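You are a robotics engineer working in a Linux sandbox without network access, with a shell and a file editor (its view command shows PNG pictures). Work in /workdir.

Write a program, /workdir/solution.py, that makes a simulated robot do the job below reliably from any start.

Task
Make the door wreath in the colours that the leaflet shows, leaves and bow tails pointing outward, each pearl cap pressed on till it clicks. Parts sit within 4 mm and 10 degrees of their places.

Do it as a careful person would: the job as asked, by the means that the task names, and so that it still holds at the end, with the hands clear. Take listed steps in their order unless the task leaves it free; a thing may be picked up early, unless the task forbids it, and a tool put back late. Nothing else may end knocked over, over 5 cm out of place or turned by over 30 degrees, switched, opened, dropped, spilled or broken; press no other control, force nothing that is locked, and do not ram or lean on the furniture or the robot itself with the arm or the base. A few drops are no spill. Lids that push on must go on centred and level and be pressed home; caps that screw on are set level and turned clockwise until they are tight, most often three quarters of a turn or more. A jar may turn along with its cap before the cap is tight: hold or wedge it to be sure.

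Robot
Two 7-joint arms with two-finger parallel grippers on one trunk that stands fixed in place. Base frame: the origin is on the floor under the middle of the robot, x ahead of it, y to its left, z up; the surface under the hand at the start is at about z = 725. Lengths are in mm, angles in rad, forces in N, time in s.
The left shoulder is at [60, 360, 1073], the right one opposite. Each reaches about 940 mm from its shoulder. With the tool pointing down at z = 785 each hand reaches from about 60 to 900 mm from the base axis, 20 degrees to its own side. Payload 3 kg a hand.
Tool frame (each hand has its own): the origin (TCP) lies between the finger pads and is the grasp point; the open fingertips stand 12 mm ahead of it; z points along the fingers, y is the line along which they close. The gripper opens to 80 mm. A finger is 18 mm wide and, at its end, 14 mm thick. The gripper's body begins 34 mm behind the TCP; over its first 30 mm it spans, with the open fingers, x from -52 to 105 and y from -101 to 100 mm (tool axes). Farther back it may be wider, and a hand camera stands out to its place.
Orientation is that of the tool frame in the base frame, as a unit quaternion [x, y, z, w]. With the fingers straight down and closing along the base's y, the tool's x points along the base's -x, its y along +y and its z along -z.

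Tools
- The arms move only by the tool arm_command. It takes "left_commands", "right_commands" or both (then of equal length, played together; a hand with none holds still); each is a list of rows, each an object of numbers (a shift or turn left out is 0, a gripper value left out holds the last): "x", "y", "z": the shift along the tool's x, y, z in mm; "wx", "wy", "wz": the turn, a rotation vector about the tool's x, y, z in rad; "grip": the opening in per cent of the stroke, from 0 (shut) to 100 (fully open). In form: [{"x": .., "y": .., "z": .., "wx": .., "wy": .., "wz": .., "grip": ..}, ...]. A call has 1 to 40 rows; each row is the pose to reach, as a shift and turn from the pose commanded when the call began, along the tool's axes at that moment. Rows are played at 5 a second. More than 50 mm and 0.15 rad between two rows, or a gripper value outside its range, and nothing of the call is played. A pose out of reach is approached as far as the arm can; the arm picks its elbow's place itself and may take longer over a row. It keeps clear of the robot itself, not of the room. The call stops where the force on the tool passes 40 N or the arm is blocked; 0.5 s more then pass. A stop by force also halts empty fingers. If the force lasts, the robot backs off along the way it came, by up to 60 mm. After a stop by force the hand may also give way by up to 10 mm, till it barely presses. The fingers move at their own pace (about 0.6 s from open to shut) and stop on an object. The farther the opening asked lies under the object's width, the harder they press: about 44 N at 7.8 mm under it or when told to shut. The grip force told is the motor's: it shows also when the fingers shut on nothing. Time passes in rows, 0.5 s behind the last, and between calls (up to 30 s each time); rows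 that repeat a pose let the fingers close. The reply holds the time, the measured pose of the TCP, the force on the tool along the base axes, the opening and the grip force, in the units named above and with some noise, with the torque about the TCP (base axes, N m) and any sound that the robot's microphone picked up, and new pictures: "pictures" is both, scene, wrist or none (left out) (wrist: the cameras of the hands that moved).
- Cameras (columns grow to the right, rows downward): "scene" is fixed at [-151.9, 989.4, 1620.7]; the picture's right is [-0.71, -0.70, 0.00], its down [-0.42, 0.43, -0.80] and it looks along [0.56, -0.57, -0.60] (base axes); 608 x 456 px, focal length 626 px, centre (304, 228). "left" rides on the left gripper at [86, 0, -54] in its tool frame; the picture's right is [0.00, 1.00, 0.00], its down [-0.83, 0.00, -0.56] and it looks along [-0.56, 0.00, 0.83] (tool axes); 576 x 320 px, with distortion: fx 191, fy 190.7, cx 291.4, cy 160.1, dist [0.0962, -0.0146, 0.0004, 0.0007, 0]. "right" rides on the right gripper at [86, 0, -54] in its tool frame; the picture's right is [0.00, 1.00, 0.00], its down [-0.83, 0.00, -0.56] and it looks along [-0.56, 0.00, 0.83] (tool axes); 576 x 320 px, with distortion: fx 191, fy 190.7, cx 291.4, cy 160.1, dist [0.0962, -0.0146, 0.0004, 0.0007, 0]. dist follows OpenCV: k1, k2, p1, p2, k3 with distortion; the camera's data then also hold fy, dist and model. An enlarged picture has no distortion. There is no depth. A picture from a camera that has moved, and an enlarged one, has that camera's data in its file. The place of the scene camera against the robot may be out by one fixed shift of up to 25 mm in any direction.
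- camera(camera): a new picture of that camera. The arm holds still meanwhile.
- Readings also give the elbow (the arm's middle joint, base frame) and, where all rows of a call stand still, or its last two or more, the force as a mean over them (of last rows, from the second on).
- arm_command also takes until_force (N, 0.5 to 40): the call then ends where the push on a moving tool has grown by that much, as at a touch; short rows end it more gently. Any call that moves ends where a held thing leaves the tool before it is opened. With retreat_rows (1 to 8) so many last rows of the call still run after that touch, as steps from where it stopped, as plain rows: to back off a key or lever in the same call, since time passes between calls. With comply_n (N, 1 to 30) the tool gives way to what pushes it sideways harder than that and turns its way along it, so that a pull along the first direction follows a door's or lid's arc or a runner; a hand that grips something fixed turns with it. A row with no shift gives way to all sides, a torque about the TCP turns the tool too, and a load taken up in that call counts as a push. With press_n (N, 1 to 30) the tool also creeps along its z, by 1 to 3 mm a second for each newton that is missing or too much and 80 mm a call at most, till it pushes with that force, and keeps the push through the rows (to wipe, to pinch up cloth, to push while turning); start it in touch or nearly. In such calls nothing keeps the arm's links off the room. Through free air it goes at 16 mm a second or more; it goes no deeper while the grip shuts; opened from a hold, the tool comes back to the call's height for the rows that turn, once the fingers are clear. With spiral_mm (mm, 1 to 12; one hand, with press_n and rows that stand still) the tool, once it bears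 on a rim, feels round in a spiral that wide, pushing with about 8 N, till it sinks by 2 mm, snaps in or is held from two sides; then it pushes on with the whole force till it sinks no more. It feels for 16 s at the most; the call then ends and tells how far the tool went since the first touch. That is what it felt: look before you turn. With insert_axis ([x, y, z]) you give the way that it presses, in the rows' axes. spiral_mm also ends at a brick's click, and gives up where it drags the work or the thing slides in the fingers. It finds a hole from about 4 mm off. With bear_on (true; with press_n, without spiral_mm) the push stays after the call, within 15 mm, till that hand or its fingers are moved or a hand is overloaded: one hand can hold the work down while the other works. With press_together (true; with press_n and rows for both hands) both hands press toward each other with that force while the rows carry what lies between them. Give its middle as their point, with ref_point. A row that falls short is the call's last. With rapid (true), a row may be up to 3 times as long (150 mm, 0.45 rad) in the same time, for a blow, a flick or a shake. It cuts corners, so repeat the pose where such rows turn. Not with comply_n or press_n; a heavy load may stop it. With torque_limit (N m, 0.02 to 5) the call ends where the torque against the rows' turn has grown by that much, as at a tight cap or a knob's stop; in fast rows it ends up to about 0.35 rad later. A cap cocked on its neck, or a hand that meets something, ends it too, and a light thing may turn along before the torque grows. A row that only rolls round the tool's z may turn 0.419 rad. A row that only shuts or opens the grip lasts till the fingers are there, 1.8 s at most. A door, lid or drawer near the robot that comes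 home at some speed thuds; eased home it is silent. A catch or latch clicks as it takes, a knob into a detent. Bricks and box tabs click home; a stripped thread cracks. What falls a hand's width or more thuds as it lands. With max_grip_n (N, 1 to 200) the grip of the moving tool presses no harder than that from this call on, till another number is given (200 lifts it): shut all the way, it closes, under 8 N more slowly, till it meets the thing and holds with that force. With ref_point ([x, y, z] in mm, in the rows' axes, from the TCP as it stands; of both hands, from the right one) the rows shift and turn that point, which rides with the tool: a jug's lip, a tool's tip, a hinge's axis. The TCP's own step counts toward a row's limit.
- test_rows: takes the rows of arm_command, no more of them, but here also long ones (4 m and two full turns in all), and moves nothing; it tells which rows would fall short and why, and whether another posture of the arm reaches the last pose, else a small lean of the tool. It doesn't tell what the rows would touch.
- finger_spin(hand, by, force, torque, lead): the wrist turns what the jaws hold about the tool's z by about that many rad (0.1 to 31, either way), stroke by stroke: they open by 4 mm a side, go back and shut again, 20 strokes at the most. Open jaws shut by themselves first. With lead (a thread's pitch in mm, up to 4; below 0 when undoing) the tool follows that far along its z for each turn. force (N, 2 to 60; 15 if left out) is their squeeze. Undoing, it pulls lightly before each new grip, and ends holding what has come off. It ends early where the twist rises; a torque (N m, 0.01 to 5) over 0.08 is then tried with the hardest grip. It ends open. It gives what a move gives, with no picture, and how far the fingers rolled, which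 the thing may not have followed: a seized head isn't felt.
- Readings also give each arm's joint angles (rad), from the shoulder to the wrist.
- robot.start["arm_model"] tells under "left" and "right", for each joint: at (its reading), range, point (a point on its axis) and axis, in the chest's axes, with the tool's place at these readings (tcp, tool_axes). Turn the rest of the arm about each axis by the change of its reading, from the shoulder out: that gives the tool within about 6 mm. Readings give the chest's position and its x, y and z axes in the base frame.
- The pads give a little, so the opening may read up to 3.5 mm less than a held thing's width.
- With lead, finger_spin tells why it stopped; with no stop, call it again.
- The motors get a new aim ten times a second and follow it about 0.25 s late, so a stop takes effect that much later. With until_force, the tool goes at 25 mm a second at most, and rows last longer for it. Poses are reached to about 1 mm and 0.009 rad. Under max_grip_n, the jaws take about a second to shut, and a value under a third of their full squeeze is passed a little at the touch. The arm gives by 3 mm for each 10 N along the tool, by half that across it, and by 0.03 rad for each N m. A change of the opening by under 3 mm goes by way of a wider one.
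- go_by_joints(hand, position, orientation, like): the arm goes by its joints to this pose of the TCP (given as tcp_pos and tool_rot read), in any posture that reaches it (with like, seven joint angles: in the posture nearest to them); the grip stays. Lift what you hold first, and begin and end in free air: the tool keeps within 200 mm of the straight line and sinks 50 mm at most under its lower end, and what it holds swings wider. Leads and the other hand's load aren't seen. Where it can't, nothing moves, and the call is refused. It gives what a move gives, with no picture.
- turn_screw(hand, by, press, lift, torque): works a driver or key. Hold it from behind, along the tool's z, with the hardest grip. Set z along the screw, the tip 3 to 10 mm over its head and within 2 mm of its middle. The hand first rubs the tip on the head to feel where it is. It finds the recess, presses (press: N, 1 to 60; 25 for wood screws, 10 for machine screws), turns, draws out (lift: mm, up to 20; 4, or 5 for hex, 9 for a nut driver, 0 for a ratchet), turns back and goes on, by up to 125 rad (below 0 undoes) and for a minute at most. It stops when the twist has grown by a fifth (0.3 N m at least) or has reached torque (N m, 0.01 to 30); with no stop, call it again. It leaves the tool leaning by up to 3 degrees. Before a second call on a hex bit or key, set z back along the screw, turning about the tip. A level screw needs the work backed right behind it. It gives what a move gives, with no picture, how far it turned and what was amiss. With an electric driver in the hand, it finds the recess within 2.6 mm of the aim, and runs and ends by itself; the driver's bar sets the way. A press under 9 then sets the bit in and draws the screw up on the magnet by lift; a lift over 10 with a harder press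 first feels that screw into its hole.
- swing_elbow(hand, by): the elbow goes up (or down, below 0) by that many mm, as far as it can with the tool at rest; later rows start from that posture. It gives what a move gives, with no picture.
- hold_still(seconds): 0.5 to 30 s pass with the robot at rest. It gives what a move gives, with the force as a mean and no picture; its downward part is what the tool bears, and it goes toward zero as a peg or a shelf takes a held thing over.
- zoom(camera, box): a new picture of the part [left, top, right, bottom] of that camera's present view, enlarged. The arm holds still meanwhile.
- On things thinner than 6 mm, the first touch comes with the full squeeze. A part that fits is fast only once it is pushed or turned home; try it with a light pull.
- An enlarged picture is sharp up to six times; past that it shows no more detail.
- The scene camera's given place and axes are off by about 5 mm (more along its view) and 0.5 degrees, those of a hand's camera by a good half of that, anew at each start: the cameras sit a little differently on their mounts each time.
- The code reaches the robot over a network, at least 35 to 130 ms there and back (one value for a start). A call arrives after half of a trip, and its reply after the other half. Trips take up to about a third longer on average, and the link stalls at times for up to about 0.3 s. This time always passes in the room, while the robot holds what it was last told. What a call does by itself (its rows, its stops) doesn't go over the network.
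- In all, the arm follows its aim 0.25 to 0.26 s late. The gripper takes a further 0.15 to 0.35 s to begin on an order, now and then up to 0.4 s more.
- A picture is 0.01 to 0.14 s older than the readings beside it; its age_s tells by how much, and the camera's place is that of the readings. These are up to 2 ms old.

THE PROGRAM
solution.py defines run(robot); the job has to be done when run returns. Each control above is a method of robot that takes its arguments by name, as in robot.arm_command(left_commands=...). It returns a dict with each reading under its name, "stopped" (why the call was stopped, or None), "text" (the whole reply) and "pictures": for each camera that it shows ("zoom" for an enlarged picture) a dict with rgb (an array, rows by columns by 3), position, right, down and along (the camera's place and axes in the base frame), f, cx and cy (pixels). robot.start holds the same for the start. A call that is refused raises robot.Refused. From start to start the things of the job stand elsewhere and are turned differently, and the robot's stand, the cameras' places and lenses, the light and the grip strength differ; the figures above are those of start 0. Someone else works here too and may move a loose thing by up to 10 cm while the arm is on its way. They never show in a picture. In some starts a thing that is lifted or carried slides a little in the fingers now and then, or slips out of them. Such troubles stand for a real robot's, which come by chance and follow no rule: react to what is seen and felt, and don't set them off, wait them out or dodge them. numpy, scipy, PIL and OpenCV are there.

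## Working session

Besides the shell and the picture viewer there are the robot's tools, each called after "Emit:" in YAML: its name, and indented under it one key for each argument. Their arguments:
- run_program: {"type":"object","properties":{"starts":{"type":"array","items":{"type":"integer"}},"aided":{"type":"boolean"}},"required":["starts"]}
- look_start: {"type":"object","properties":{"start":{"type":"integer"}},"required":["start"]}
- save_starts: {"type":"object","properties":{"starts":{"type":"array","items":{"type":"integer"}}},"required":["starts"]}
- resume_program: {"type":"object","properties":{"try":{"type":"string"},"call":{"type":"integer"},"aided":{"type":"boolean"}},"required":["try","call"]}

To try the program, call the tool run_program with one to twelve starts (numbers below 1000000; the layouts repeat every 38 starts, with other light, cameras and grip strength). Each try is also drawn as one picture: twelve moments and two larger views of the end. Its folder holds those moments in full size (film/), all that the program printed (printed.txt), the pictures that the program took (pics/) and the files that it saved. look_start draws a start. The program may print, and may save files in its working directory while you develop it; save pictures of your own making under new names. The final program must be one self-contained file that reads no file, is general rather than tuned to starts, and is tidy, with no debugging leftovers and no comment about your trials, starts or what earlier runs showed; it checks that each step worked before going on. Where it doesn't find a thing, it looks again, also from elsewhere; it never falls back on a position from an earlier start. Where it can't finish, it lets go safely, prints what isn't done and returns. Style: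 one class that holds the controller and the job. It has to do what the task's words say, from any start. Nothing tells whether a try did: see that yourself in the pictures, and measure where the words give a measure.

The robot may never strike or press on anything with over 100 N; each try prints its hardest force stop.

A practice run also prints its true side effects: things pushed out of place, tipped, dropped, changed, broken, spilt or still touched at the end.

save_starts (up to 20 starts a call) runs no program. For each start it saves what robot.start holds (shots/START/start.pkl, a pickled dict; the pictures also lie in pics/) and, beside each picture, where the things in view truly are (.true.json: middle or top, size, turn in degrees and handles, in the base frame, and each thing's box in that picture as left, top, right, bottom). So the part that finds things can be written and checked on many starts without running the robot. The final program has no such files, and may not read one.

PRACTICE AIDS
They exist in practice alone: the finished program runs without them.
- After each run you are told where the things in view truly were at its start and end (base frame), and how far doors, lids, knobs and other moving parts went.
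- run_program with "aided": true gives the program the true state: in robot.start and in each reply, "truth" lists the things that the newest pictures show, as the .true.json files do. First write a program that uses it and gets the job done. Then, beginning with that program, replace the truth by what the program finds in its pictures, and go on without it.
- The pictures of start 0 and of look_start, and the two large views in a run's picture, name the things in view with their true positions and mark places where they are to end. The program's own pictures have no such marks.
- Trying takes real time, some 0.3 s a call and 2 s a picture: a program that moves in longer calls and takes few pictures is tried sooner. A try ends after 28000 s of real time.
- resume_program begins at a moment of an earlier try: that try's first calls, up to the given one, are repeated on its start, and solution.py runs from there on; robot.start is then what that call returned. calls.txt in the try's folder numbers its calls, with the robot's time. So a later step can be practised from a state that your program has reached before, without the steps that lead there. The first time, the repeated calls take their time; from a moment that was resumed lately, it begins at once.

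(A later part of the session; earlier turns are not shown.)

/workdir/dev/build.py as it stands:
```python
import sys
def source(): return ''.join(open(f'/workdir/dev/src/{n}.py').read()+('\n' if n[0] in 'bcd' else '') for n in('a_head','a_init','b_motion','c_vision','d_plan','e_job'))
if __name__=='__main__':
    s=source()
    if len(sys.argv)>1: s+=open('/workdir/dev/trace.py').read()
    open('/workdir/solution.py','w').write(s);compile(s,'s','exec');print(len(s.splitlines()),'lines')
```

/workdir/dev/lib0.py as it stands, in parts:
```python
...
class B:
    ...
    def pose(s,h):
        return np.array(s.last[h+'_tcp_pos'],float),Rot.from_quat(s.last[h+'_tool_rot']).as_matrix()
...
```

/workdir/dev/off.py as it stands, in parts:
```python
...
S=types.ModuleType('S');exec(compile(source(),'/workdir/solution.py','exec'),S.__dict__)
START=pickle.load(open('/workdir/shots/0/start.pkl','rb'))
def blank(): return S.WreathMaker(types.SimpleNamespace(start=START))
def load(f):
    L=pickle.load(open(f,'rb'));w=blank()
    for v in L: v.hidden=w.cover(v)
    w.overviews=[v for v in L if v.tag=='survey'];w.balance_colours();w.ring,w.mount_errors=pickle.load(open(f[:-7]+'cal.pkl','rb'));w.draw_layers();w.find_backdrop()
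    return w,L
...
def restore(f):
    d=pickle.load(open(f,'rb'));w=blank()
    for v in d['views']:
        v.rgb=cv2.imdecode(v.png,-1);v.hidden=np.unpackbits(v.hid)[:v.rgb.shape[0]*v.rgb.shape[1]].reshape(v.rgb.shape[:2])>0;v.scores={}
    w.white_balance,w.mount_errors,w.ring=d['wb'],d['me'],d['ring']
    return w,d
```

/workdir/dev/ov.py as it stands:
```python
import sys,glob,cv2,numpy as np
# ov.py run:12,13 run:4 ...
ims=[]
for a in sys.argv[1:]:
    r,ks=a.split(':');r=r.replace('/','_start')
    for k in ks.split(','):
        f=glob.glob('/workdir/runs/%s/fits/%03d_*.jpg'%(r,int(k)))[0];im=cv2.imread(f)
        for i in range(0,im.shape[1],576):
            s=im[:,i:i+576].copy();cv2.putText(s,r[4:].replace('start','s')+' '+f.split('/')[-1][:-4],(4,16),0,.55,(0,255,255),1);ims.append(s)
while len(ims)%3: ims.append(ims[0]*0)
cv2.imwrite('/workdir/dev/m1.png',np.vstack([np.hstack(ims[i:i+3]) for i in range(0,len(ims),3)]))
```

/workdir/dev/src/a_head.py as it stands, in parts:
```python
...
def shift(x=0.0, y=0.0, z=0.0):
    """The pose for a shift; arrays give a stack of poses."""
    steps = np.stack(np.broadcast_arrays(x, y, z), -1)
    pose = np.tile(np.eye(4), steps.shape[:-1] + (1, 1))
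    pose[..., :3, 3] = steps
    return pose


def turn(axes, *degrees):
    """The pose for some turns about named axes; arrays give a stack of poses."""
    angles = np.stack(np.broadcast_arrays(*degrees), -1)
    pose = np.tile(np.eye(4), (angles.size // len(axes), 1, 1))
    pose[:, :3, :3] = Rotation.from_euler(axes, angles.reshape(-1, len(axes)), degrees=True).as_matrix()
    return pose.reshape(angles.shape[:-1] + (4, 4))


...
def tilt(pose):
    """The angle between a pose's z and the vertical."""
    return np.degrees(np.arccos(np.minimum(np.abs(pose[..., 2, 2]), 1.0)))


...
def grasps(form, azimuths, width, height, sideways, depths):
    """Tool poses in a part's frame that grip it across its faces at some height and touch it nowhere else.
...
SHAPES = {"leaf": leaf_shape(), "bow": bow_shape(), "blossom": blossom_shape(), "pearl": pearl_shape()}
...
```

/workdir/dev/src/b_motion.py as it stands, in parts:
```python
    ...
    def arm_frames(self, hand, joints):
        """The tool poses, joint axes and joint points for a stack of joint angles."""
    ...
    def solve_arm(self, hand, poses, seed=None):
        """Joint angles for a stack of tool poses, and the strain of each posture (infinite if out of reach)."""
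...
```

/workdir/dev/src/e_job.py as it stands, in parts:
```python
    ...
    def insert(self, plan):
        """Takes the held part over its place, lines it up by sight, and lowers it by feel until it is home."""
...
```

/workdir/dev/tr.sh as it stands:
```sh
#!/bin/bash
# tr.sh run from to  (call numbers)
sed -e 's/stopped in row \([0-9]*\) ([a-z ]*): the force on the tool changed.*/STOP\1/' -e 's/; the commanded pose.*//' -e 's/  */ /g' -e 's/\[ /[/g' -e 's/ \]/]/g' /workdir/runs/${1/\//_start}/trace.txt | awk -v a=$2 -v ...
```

View /workdir/runs/013_start33/film.png

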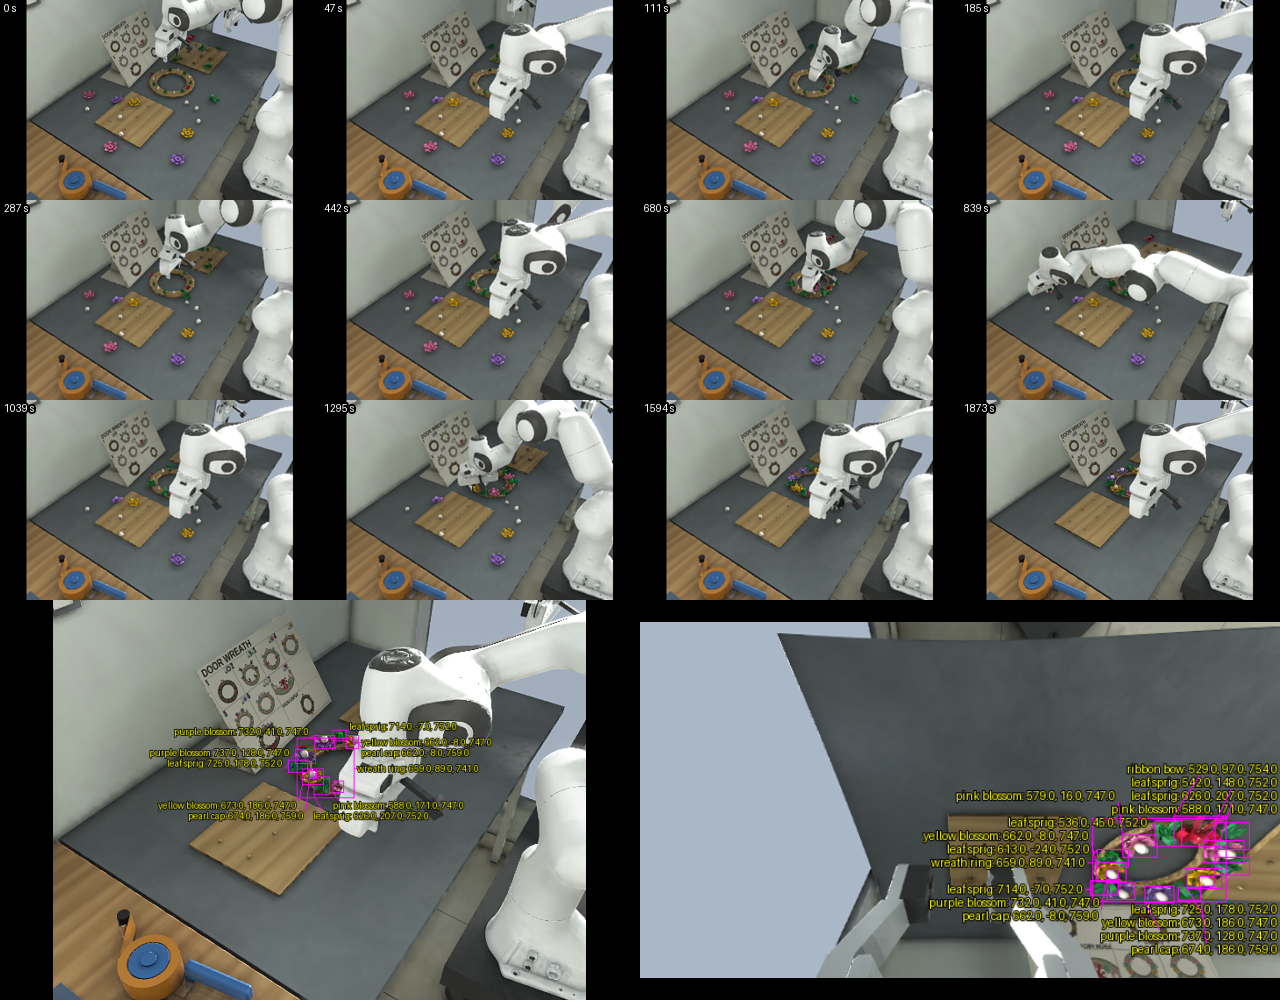

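```bash
cd /workdir; cat > dev/t_ref.py <<'E'
import sys;sys.path.insert(0,'dev')
from off import *
def path(w,hand,a,b,ja=None):
    ja=w.solve_arm(hand,a[None])[0][0] if ja is None else ja;jb,s=w.solve_arm(hand,b[None]);jb=jb[0]
    print('from',ja,'\nto  ',jb,s)
    P,ax,pt=w.arm_frames(hand,ja+np.linspace(0,1,11)[:,None]*(jb-ja));p=P[:,:3,3];d=(p[-1]-p[0])/np.linalg.norm(p[-1]-p[0])
    print('dev',np.linalg.norm(np.cross(p-p[0],d),axis=1).round(),'z',p[:,2].round(),'tilt',S.tilt(P).round())
w=blank();print(np.array(START['arm_model']['left']['range']).T,np.array(START['arm_model']['right']['range']).T)
_,d=restore('runs/013_start33/fits/132.pkl');t=d['views'][-1].tool;print(t)
g=np.linalg.inv(d['pose'])@t@S.shift(z=45);print(g)
path(w,'left',t,S.shift(730.7,35.2,738.8+35)@S.turn('z',122)@g)
_,d=restore('runs/013_start33/fits/003.pkl');t=d['views'][-1].tool;print(t)
pl=pickle.load(open('runs/013_start33/fits/003_plan.pkl','rb'));p=[q for q in pl['loose'] if q.me][0]
G=S.SHAPES['leaf'].grasps.poses;i=np.argmin(np.linalg.norm(G[:,:3,3]-[9.8,0,20],axis=1)+np.abs(S.tilt(G)-80)+np.abs(np.arctan2(G[:,1,0],G[:,0,0])));print(G[i])
path(w,'right',t,p.pose@G[i]@S.shift(z=-45));print(p.pose@G[i]@S.shift(z=-45))
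E
python dev/t_ref.py; grep -n "REFUSED" runs/0*/trace.txt | cut -c1-150
```

```text
[[-2.86 -1.73 -2.86  0.1  -2.86 -0.58 -3.65]
 [ 2.86  1.73  2.86  3.04  2.86  3.12  2.08]] [[-2.86 -1.73 -2.86  0.1  -2.86 -0.58 -3.65]
 [ 2.86  1.73  2.86  3.04  2.86  3.12  2.08]]
[[  0.99  -0.15  -0.02 356.5 ]
 [ -0.15  -0.99  -0.01 491.5 ]
 [ -0.02   0.01  -1.   787.4 ]
 [  0.     0.     0.     1.  ]]
[[ 0.   -1.    0.    0.18]
 [-1.   -0.   -0.    0.1 ]
 [ 0.   -0.   -1.   16.92]
 [ 0.    0.    0.    1.  ]]
from [-0.95  0.18  0.38  2.88 -0.57  0.13 -3.31] 
to   [ 0.45  0.98 -0.    1.28 -0.    0.88 -2.13] [0.]
dev [  0.  49.  89. 121. 142. 152. 150. 134. 104.  60.   0.] z [787. 787. 787. 787. 786. 786. 785. 785. 786. 788. 791.] tilt [1. 1. 1. 2. 2. 2. 2. 2. 1. 1. 0.]
[[  -0.98    0.19   -0.    733.4 ]
 [   0.19    0.98   -0.   -118.9 ]
 [  -0.     -0.     -1.    805.8 ]
 [   0.      0.      0.      1.  ]]
[[ 0.17 -0.   -0.98  9.76]
 [-0.   -1.    0.   -0.  ]
 [-0.98  0.   -0.17 19.96]
 [ 0.    0.    0.    1.  ]]
from [ 0.34  0.86 -0.    1.48 -0.    0.81  0.54] 
to   [ 0.46  1.41 -0.08  0.46 -0.18  1.54  0.35] [inf]
dev [ 0.  4.  7. 10. 12. 12. 12. 11.  8.  5.  0.] z [806. 803. 801. 798. 797. 795. 794. 793. 793. 794. 794.] tilt [ 0.  2.  4.  6.  8. 10. 12. 14. 17. 19. 21.]
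[[ -0.98  -0.13  -0.13 762.77]
 [ -0.08   0.94  -0.34 -89.16]
 [  0.16  -0.32  -0.93 793.62]
 [  0.     0.     0.     1.  ]]
runs/012_start13/trace.txt:537:  880 go_by_joints REFUSED it found no way there; nothing moved
runs/012_start13/trace.txt:646:  1067 go_by_joints REFUSED it found no way there; nothing moved
runs/013_start33/trace.txt:7:  #103 go_by_joints REFUSED it found no way there; nothing moved
runs/013_start33/trace.txt:386:  #916 go_by_joints REFUSED it found no way there; nothing moved
```

```bash
cd /workdir; dev/tr.sh 013/19 600 713 175 | grep -v "pick q0.[89]"; python dev/ov.py 013/19:128,142,143,144 013/3:149,153; ls runs/013_start3/fits | tail -22
```

```text
 #600 pick/slide l [805.9 482.6 795.3] F [1. 0.1 0.1] w 17.8 
 #601 travel/swing l [641.6 20.5 803.3] F [0.1 0.5 0.1] w 17.8 
 fit 119 measure_held q0.99 [0.6 -0. -0.9 0.1 0. -0.] 
 fit 120 follow_ring q0.86 [0.5 0.2 -0. -0. 0. -0.1] 
 #606 insert/swing l [641.7 20.6 778.2] F [-0.2 0.3 -0.1] w 17.8 
 #607 insert/slide l [642.1 20.5 768.5] F [-0.3 0.5 0.2] w 17.8 STOP11
 #608 insert/push l [642.5 20.3 766.9] F [-1.1 0.8 1.2] w 17.8 stopped in row 10 (left hand): it sank and bears again, or is held from two sides
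 dt 2.7 ["left joints allow a turn about the tool's z of: [4.014, -2.793]", 'the left tool went since the first touch: [0.3, -0.2, -1.1]', 'stopped in row 10 (left hand): it s
 #609 push/settle l [642.5 20.3 766.9] F [-0.5 0.1 1.2] w 17.8 
 #610 let_go/set_opening l [642.5 20.3 767.] F [0.5 -0.6 -0.1] w 27.5 
 #611 withdraw/slide l [643.2 20. 811.6] F [-0.9 0.3 -0.3] w 27.5 
 fit 121 follow_ring q0.72 [-0.4 -0.2 0. 0. 0. 0.2] 
 fit 122 pose_in_place q0.98 [0.5 -0.1 0.7 0. -0. -0.] 
-- #613 white pearl True clock 1081 cpu 70
 fit 123 locate white [635.3 512.7 737.] q1.00 [634.9 516.8 733.2] y-123 t0 low 733.2 truth-fit [0.2 0.1 -0.2] y-93.0 t0
PLAN #619 white left to -6 cost 0.3 w 18 tilt 0/0 grasp [-0. -0. 18.] y-120 t180 target [800.7 133.6 749.9] y173 t0
 #620 pick/set_opening l [651.1 517.2 805.2] F [0.4 -0.6 0.2] w 30.7 
 fit 124 pick q1.00 [0. -0. -0. -0. 0. -0.] truth-fit [0.2 0.2 -0.2] y-93.0 t0
 fit 125 pick q1.00 [-0. -0.2 0.2 -0. 0.1 0.] truth-fit [0.4 0.1 -0.4] y-93.0 t0
 #624 pick/slide l [634.7 516.3 751.3] F [-0.4 0.4 0.5] w 30.7 
 #625 pick/set_opening l [634.7 516.3 751.3] F [-0.9 0. 0.2] w 17.3 
 #626 pick/slide l [634.7 516.1 795.8] F [-1.4 0.2 -0.5] w 17.3 
 #627 travel/swing l [800.5 133. 802.5] F [-0.3 0.3 0.1] w 17.3 
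 fit 126 measure_held q0.97 [0.2 -0. -0.3 0.1 0. -0.] truth-fit [0.2 0.2 0.4] y-158.0 t0
 fit 127 follow_ring q0.77 [0.2 -0.1 -0. 0. -0. 0.] 
 #632 insert/swing l [800.4 133.1 780.4] F [-0.8 0.1 0.5] w 17.3 
 #633 insert/slide l [800.5 133.7 769.1] F [0.8 -0.2 0.6] w 17.3 STOP11
 #634 insert/push l [802. 134.5 767.6] F [-0.2 -0.4 1.1] w 17.3 stopped in row 10 (left hand): it sank and bears again, or is held from two sides
 dt 4.2 ["left joints allow a turn about the tool's z of: [1.92, -4.189]", 'the left tool went since the first touch: [0.7, 1.0, -1.2]', 'stopped in row 10 (left hand): it san
 #635 push/settle l [802. 134.5 767.6] F [-0.4 -0.7 0.2] w 17.3 
 #636 let_go/set_opening l [802. 134.5 767.5] F [1.1 0. 1.] w 27.2 
 #637 withdraw/slide l [802.5 134.3 812.1] F [0.6 -0.6 -0.2] w 27.2 
 fit 128 follow_ring q0.58 [0.7 -1.3 0. -0. 0. 0.1] 
 fit 129 pose_in_place q1.00 [-0. 0.4 0.7 0. 0. -0.] truth-fit [-0.3 0.2 -0.6] y-158.0 t0
-- #639 white pearl True clock 1129 cpu 74
 fit 130 locate white [467.4 536.2 737.] q1.00 [467.2 536.6 725.6] y-160 t0 low 725.6 
PLAN #645 white left to 6 cost 0.5 w 18 tilt 5/5 grasp [0.5 0.8 18.] y-120 t175 target [797.5 48. 749.9] y121 t0
 #646 pick/set_opening l [473.7 521. 804.8] F [0.5 0.9 0.1] w 30.4 
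 fit 131 pick q1.00 [0. -0.2 -0.4 0. -0. 0.] 
 fit 132 pick q1.00 [-0. -0.2 0.2 -0. 0. 0.] 
 #650 pick/slide l [466.8 535.9 743.6] F [0. 0. -0.5] w 30.4 
 #651 pick/set_opening l [466.8 535.9 743.6] F [-0.3 -0.5 -0.2] w 17.4 
 #652 pick/slide l [466.7 535.3 788.3] F [-0.2 -0.3 0.4] w 17.4 
 #653 travel/swing l [447.7 527.5 858.4] F [-0.7 0. 0.6] w 17.4 
 #654 travel/swing l [796.7 47.7 802.9] F [0.4 0. 1.] w 17.4 
 fit 133 measure_held q0.83 [0.7 -0. -0.4 0.1 0. 0.] 
 fit 134 follow_ring q0.83 [-0.6 -0. 0. -0. 0. -0.1] 
 #659 insert/swing l [796.4 47. 780.2] F [0.1 -0.1 0.2] w 17.4 
 #660 insert/slide l [796.3 47.4 769.5] F [0.3 0.3 0.1] w 17.4 STOP10
 #661 insert/push l [796.2 47.9 768.2] F [0.3 0. 1.] w 17.4 stopped in row 10 (left hand): it sank and bears again, or is held from two sides
 dt 2.7 ["left joints allow a turn about the tool's z of: [1.047, -5.061]", 'the left tool went since the first touch: [0.1, 0.4, -1.0]', 'stopped in row 10 (left hand): it sa
 #662 push/settle l [796.2 47.9 768.2] F [0.6 -0.2 -0.8] w 17.4 
 #663 let_go/set_opening l [796.2 48. 768.2] F [0.2 0.4 0.5] w 27.3 
 #664 withdraw/slide l [792.4 47.8 813.] F [0.8 -0.8 1.2] w 27.3 
 fit 135 follow_ring q0.64 [0.2 0.3 -0. -0. 0. -0.2] 
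 fit 136 pose_in_place q1.00 [-0.9 0.3 0.7 0. -0. -0.] 
-- #666 white pearl True clock 1177 cpu 78
 fit 137 locate red [619. -268.6 737.] q0.83 [596.3 -266.6 745.8] y-98 t0 low 733.7 truth-fit [0.5 0.8 -0.4] y82.0 t0
PLAN #673 red right to 0 cost 0.2 w 16 tilt 0/0 grasp [-0. 0. 16.8] y180 t180 target [609.7 101.6 750.8] y87 t0
 #674 pick/set_opening r [636. -265.5 805.6] F [0.6 -0.1 0.] w 27.3 
 #678 pick/slide r [597.3 -266.8 761.4] F [1. 0.3 0.2] w 27.3 
 #679 pick/set_opening r [597.2 -266.8 761.5] F [1.2 0.3 0.] w 15.5 
 #680 pick/slide r [596.5 -266.7 806.9] F [-0.7 -0.1 0.5] w 15.5 
 #681 travel/swing r [594.3 88.8 872.3] F [0. -0.1 -0.2] w 15.5 
 #682 travel/swing r [610.6 101.8 802.9] F [0.4 -0.1 0.9] w 15.5 
 fit 140 measure_held q0.98 [0.2 0.2 0.7 1. -0.1 -0.2] truth-fit [-0.2 -0.2 0.3] y-93.0 t2
 fit 141 follow_ring q0.94 [-0.1 -0.6 -0. 0. -0. 0.3] 
 #687 insert/swing r [610.8 101. 784.9] F [-0.1 -0.3 0.4] w 15.5 
 #688 insert/slide r [610.6 101.4 774.] F [-1.8 1.3 -0.6] w 15.5 STOP12
 #689 insert/push r [611.4 100.8 767.3] F [1.2 -2.2 10.7] w 15.4 
 dt 17.7 ["right joints allow a turn about the tool's z of: [3.316, -3.142]", 'the right tool went since the first touch: [0.5, -0.5, -0.1]']
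 #690 push/settle r [611.3 100.9 767.3] F [1.2 -1.4 9.8] w 15.4 
 #691 push/slide r [611.3 100.8 767.3] F [1.7 -0.5 7.4] w 15.4 
 #692 let_go/set_opening r [611.4 100.7 767.3] F [-1.6 -0.6 -0.4] w 25.5 
 #693 withdraw/slide r [609.6 100.1 808.5] F [0. -0.8 0.4] w 25.5 
 fit 142 follow_ring q0.49 [-0.3 -1.2 -0. 0. 0. 0.3] 
 fit 143 pose_in_place q0.90 [0.1 0.6 0.2 0.5 -0.2 -0.1] truth-fit [0.5 0.1 0.1] y-93.0 t0
-- #695 red bow True clock 1247 cpu 81
 fit 144 follow_ring q0.75 [0.1 -0.1 -0. 0. 0. 0.] 
 fit 145 pose_in_place q1.00 [-0.1 1.3 1.2 0.3 1.8 -0.3] truth-fit [-0.3 -0.1 -0.6] y113.0 t7
 fit 146 pose_in_place q0.95 [0.3 1.3 0.7 0.8 -0.9 -0.2] truth-fit [-0.3 -0.1 -0.2] y61.0 t7
 fit 147 pose_in_place q0.85 [-0. 0.9 1.7 0. -0.2 -0.3] truth-fit [0.7 0.1 -1.3] y-93.0 t0
 fit 148 follow_ring q0.94 [-0.2 0.2 -0. -0. -0. -0.1] 
 fit 149 pose_in_place q1.00 [0.4 1.2 1.2 1.7 0.1 -0.6] truth-fit [0.3 0.6 -1.] y164.0 t7
 fit 150 pose_in_place q1.00 [0.3 0. 1.2 0. 0. -0.] 
 fit 151 pose_in_place q1.00 [0.4 -0.1 0.8 -0. -0. 0.] 
 fit 152 follow_ring q0.80 [0. -0.1 -0. 0. -0. -0.1] 
 fit 153 pose_in_place q0.97 [0. 0.2 1.2 1.6 0.3 -0.4] truth-fit [1.4 0.3 -1.1] y-144.0 t7
 fit 154 pose_in_place q1.00 [0. -0.4 0.6 -0. -0. 0.] 
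 fit 155 follow_ring q0.98 [-0. 0.2 -0. -0. -0. -0.] 
 fit 156 pose_in_place q0.96 [0. 0.6 0.8 1.4 0.3 0.8] truth-fit [1.1 0.5 -0.6] y-41.0 t7
 fit 157 pose_in_place q1.00 [-0.4 -0. 0.8 -0. 0. 0.] truth-fit [0.1 -0.3 -0.7] y-157.0 t0
 fit 158 follow_ring q0.92 [0.2 0.1 0. -0. -0. -0.1] 
 fit 159 pose_in_place q0.96 [-0.3 0.6 1.3 1.5 -0.2 0.8] truth-fit [0.7 0.6 -1.1] y10.0 t7
 fit 160 pose_in_place q0.96 [0.2 0.3 0.4 -0. -0. -0.] 
 fit 161 pose_in_place q1.00 [-0.4 -0.1 0.7 -0. 0. -0.] truth-fit [0.2 0.5 -0.6] y15.0 t0
-- #711 checking the wreath True clock 1272 cpu 83
-- #713 clearing the hands True clock 1277 cpu 83
192.pkl
192_pose_in_place.jpg
193.pkl
193_pose_in_place.jpg
194.pkl
194_follow_ring.jpg
195.pkl
195_pose_in_place.jpg
196.pkl
196_pose_in_place.jpg
197.pkl
197_follow_ring.jpg
198.pkl
198_pose_in_place.jpg
199.pkl
199_pose_in_place.jpg
200.pkl
200_follow_ring.jpg
201.pkl
201_pose_in_place.jpg
202.pkl
202_pose_in_place.jpg
```

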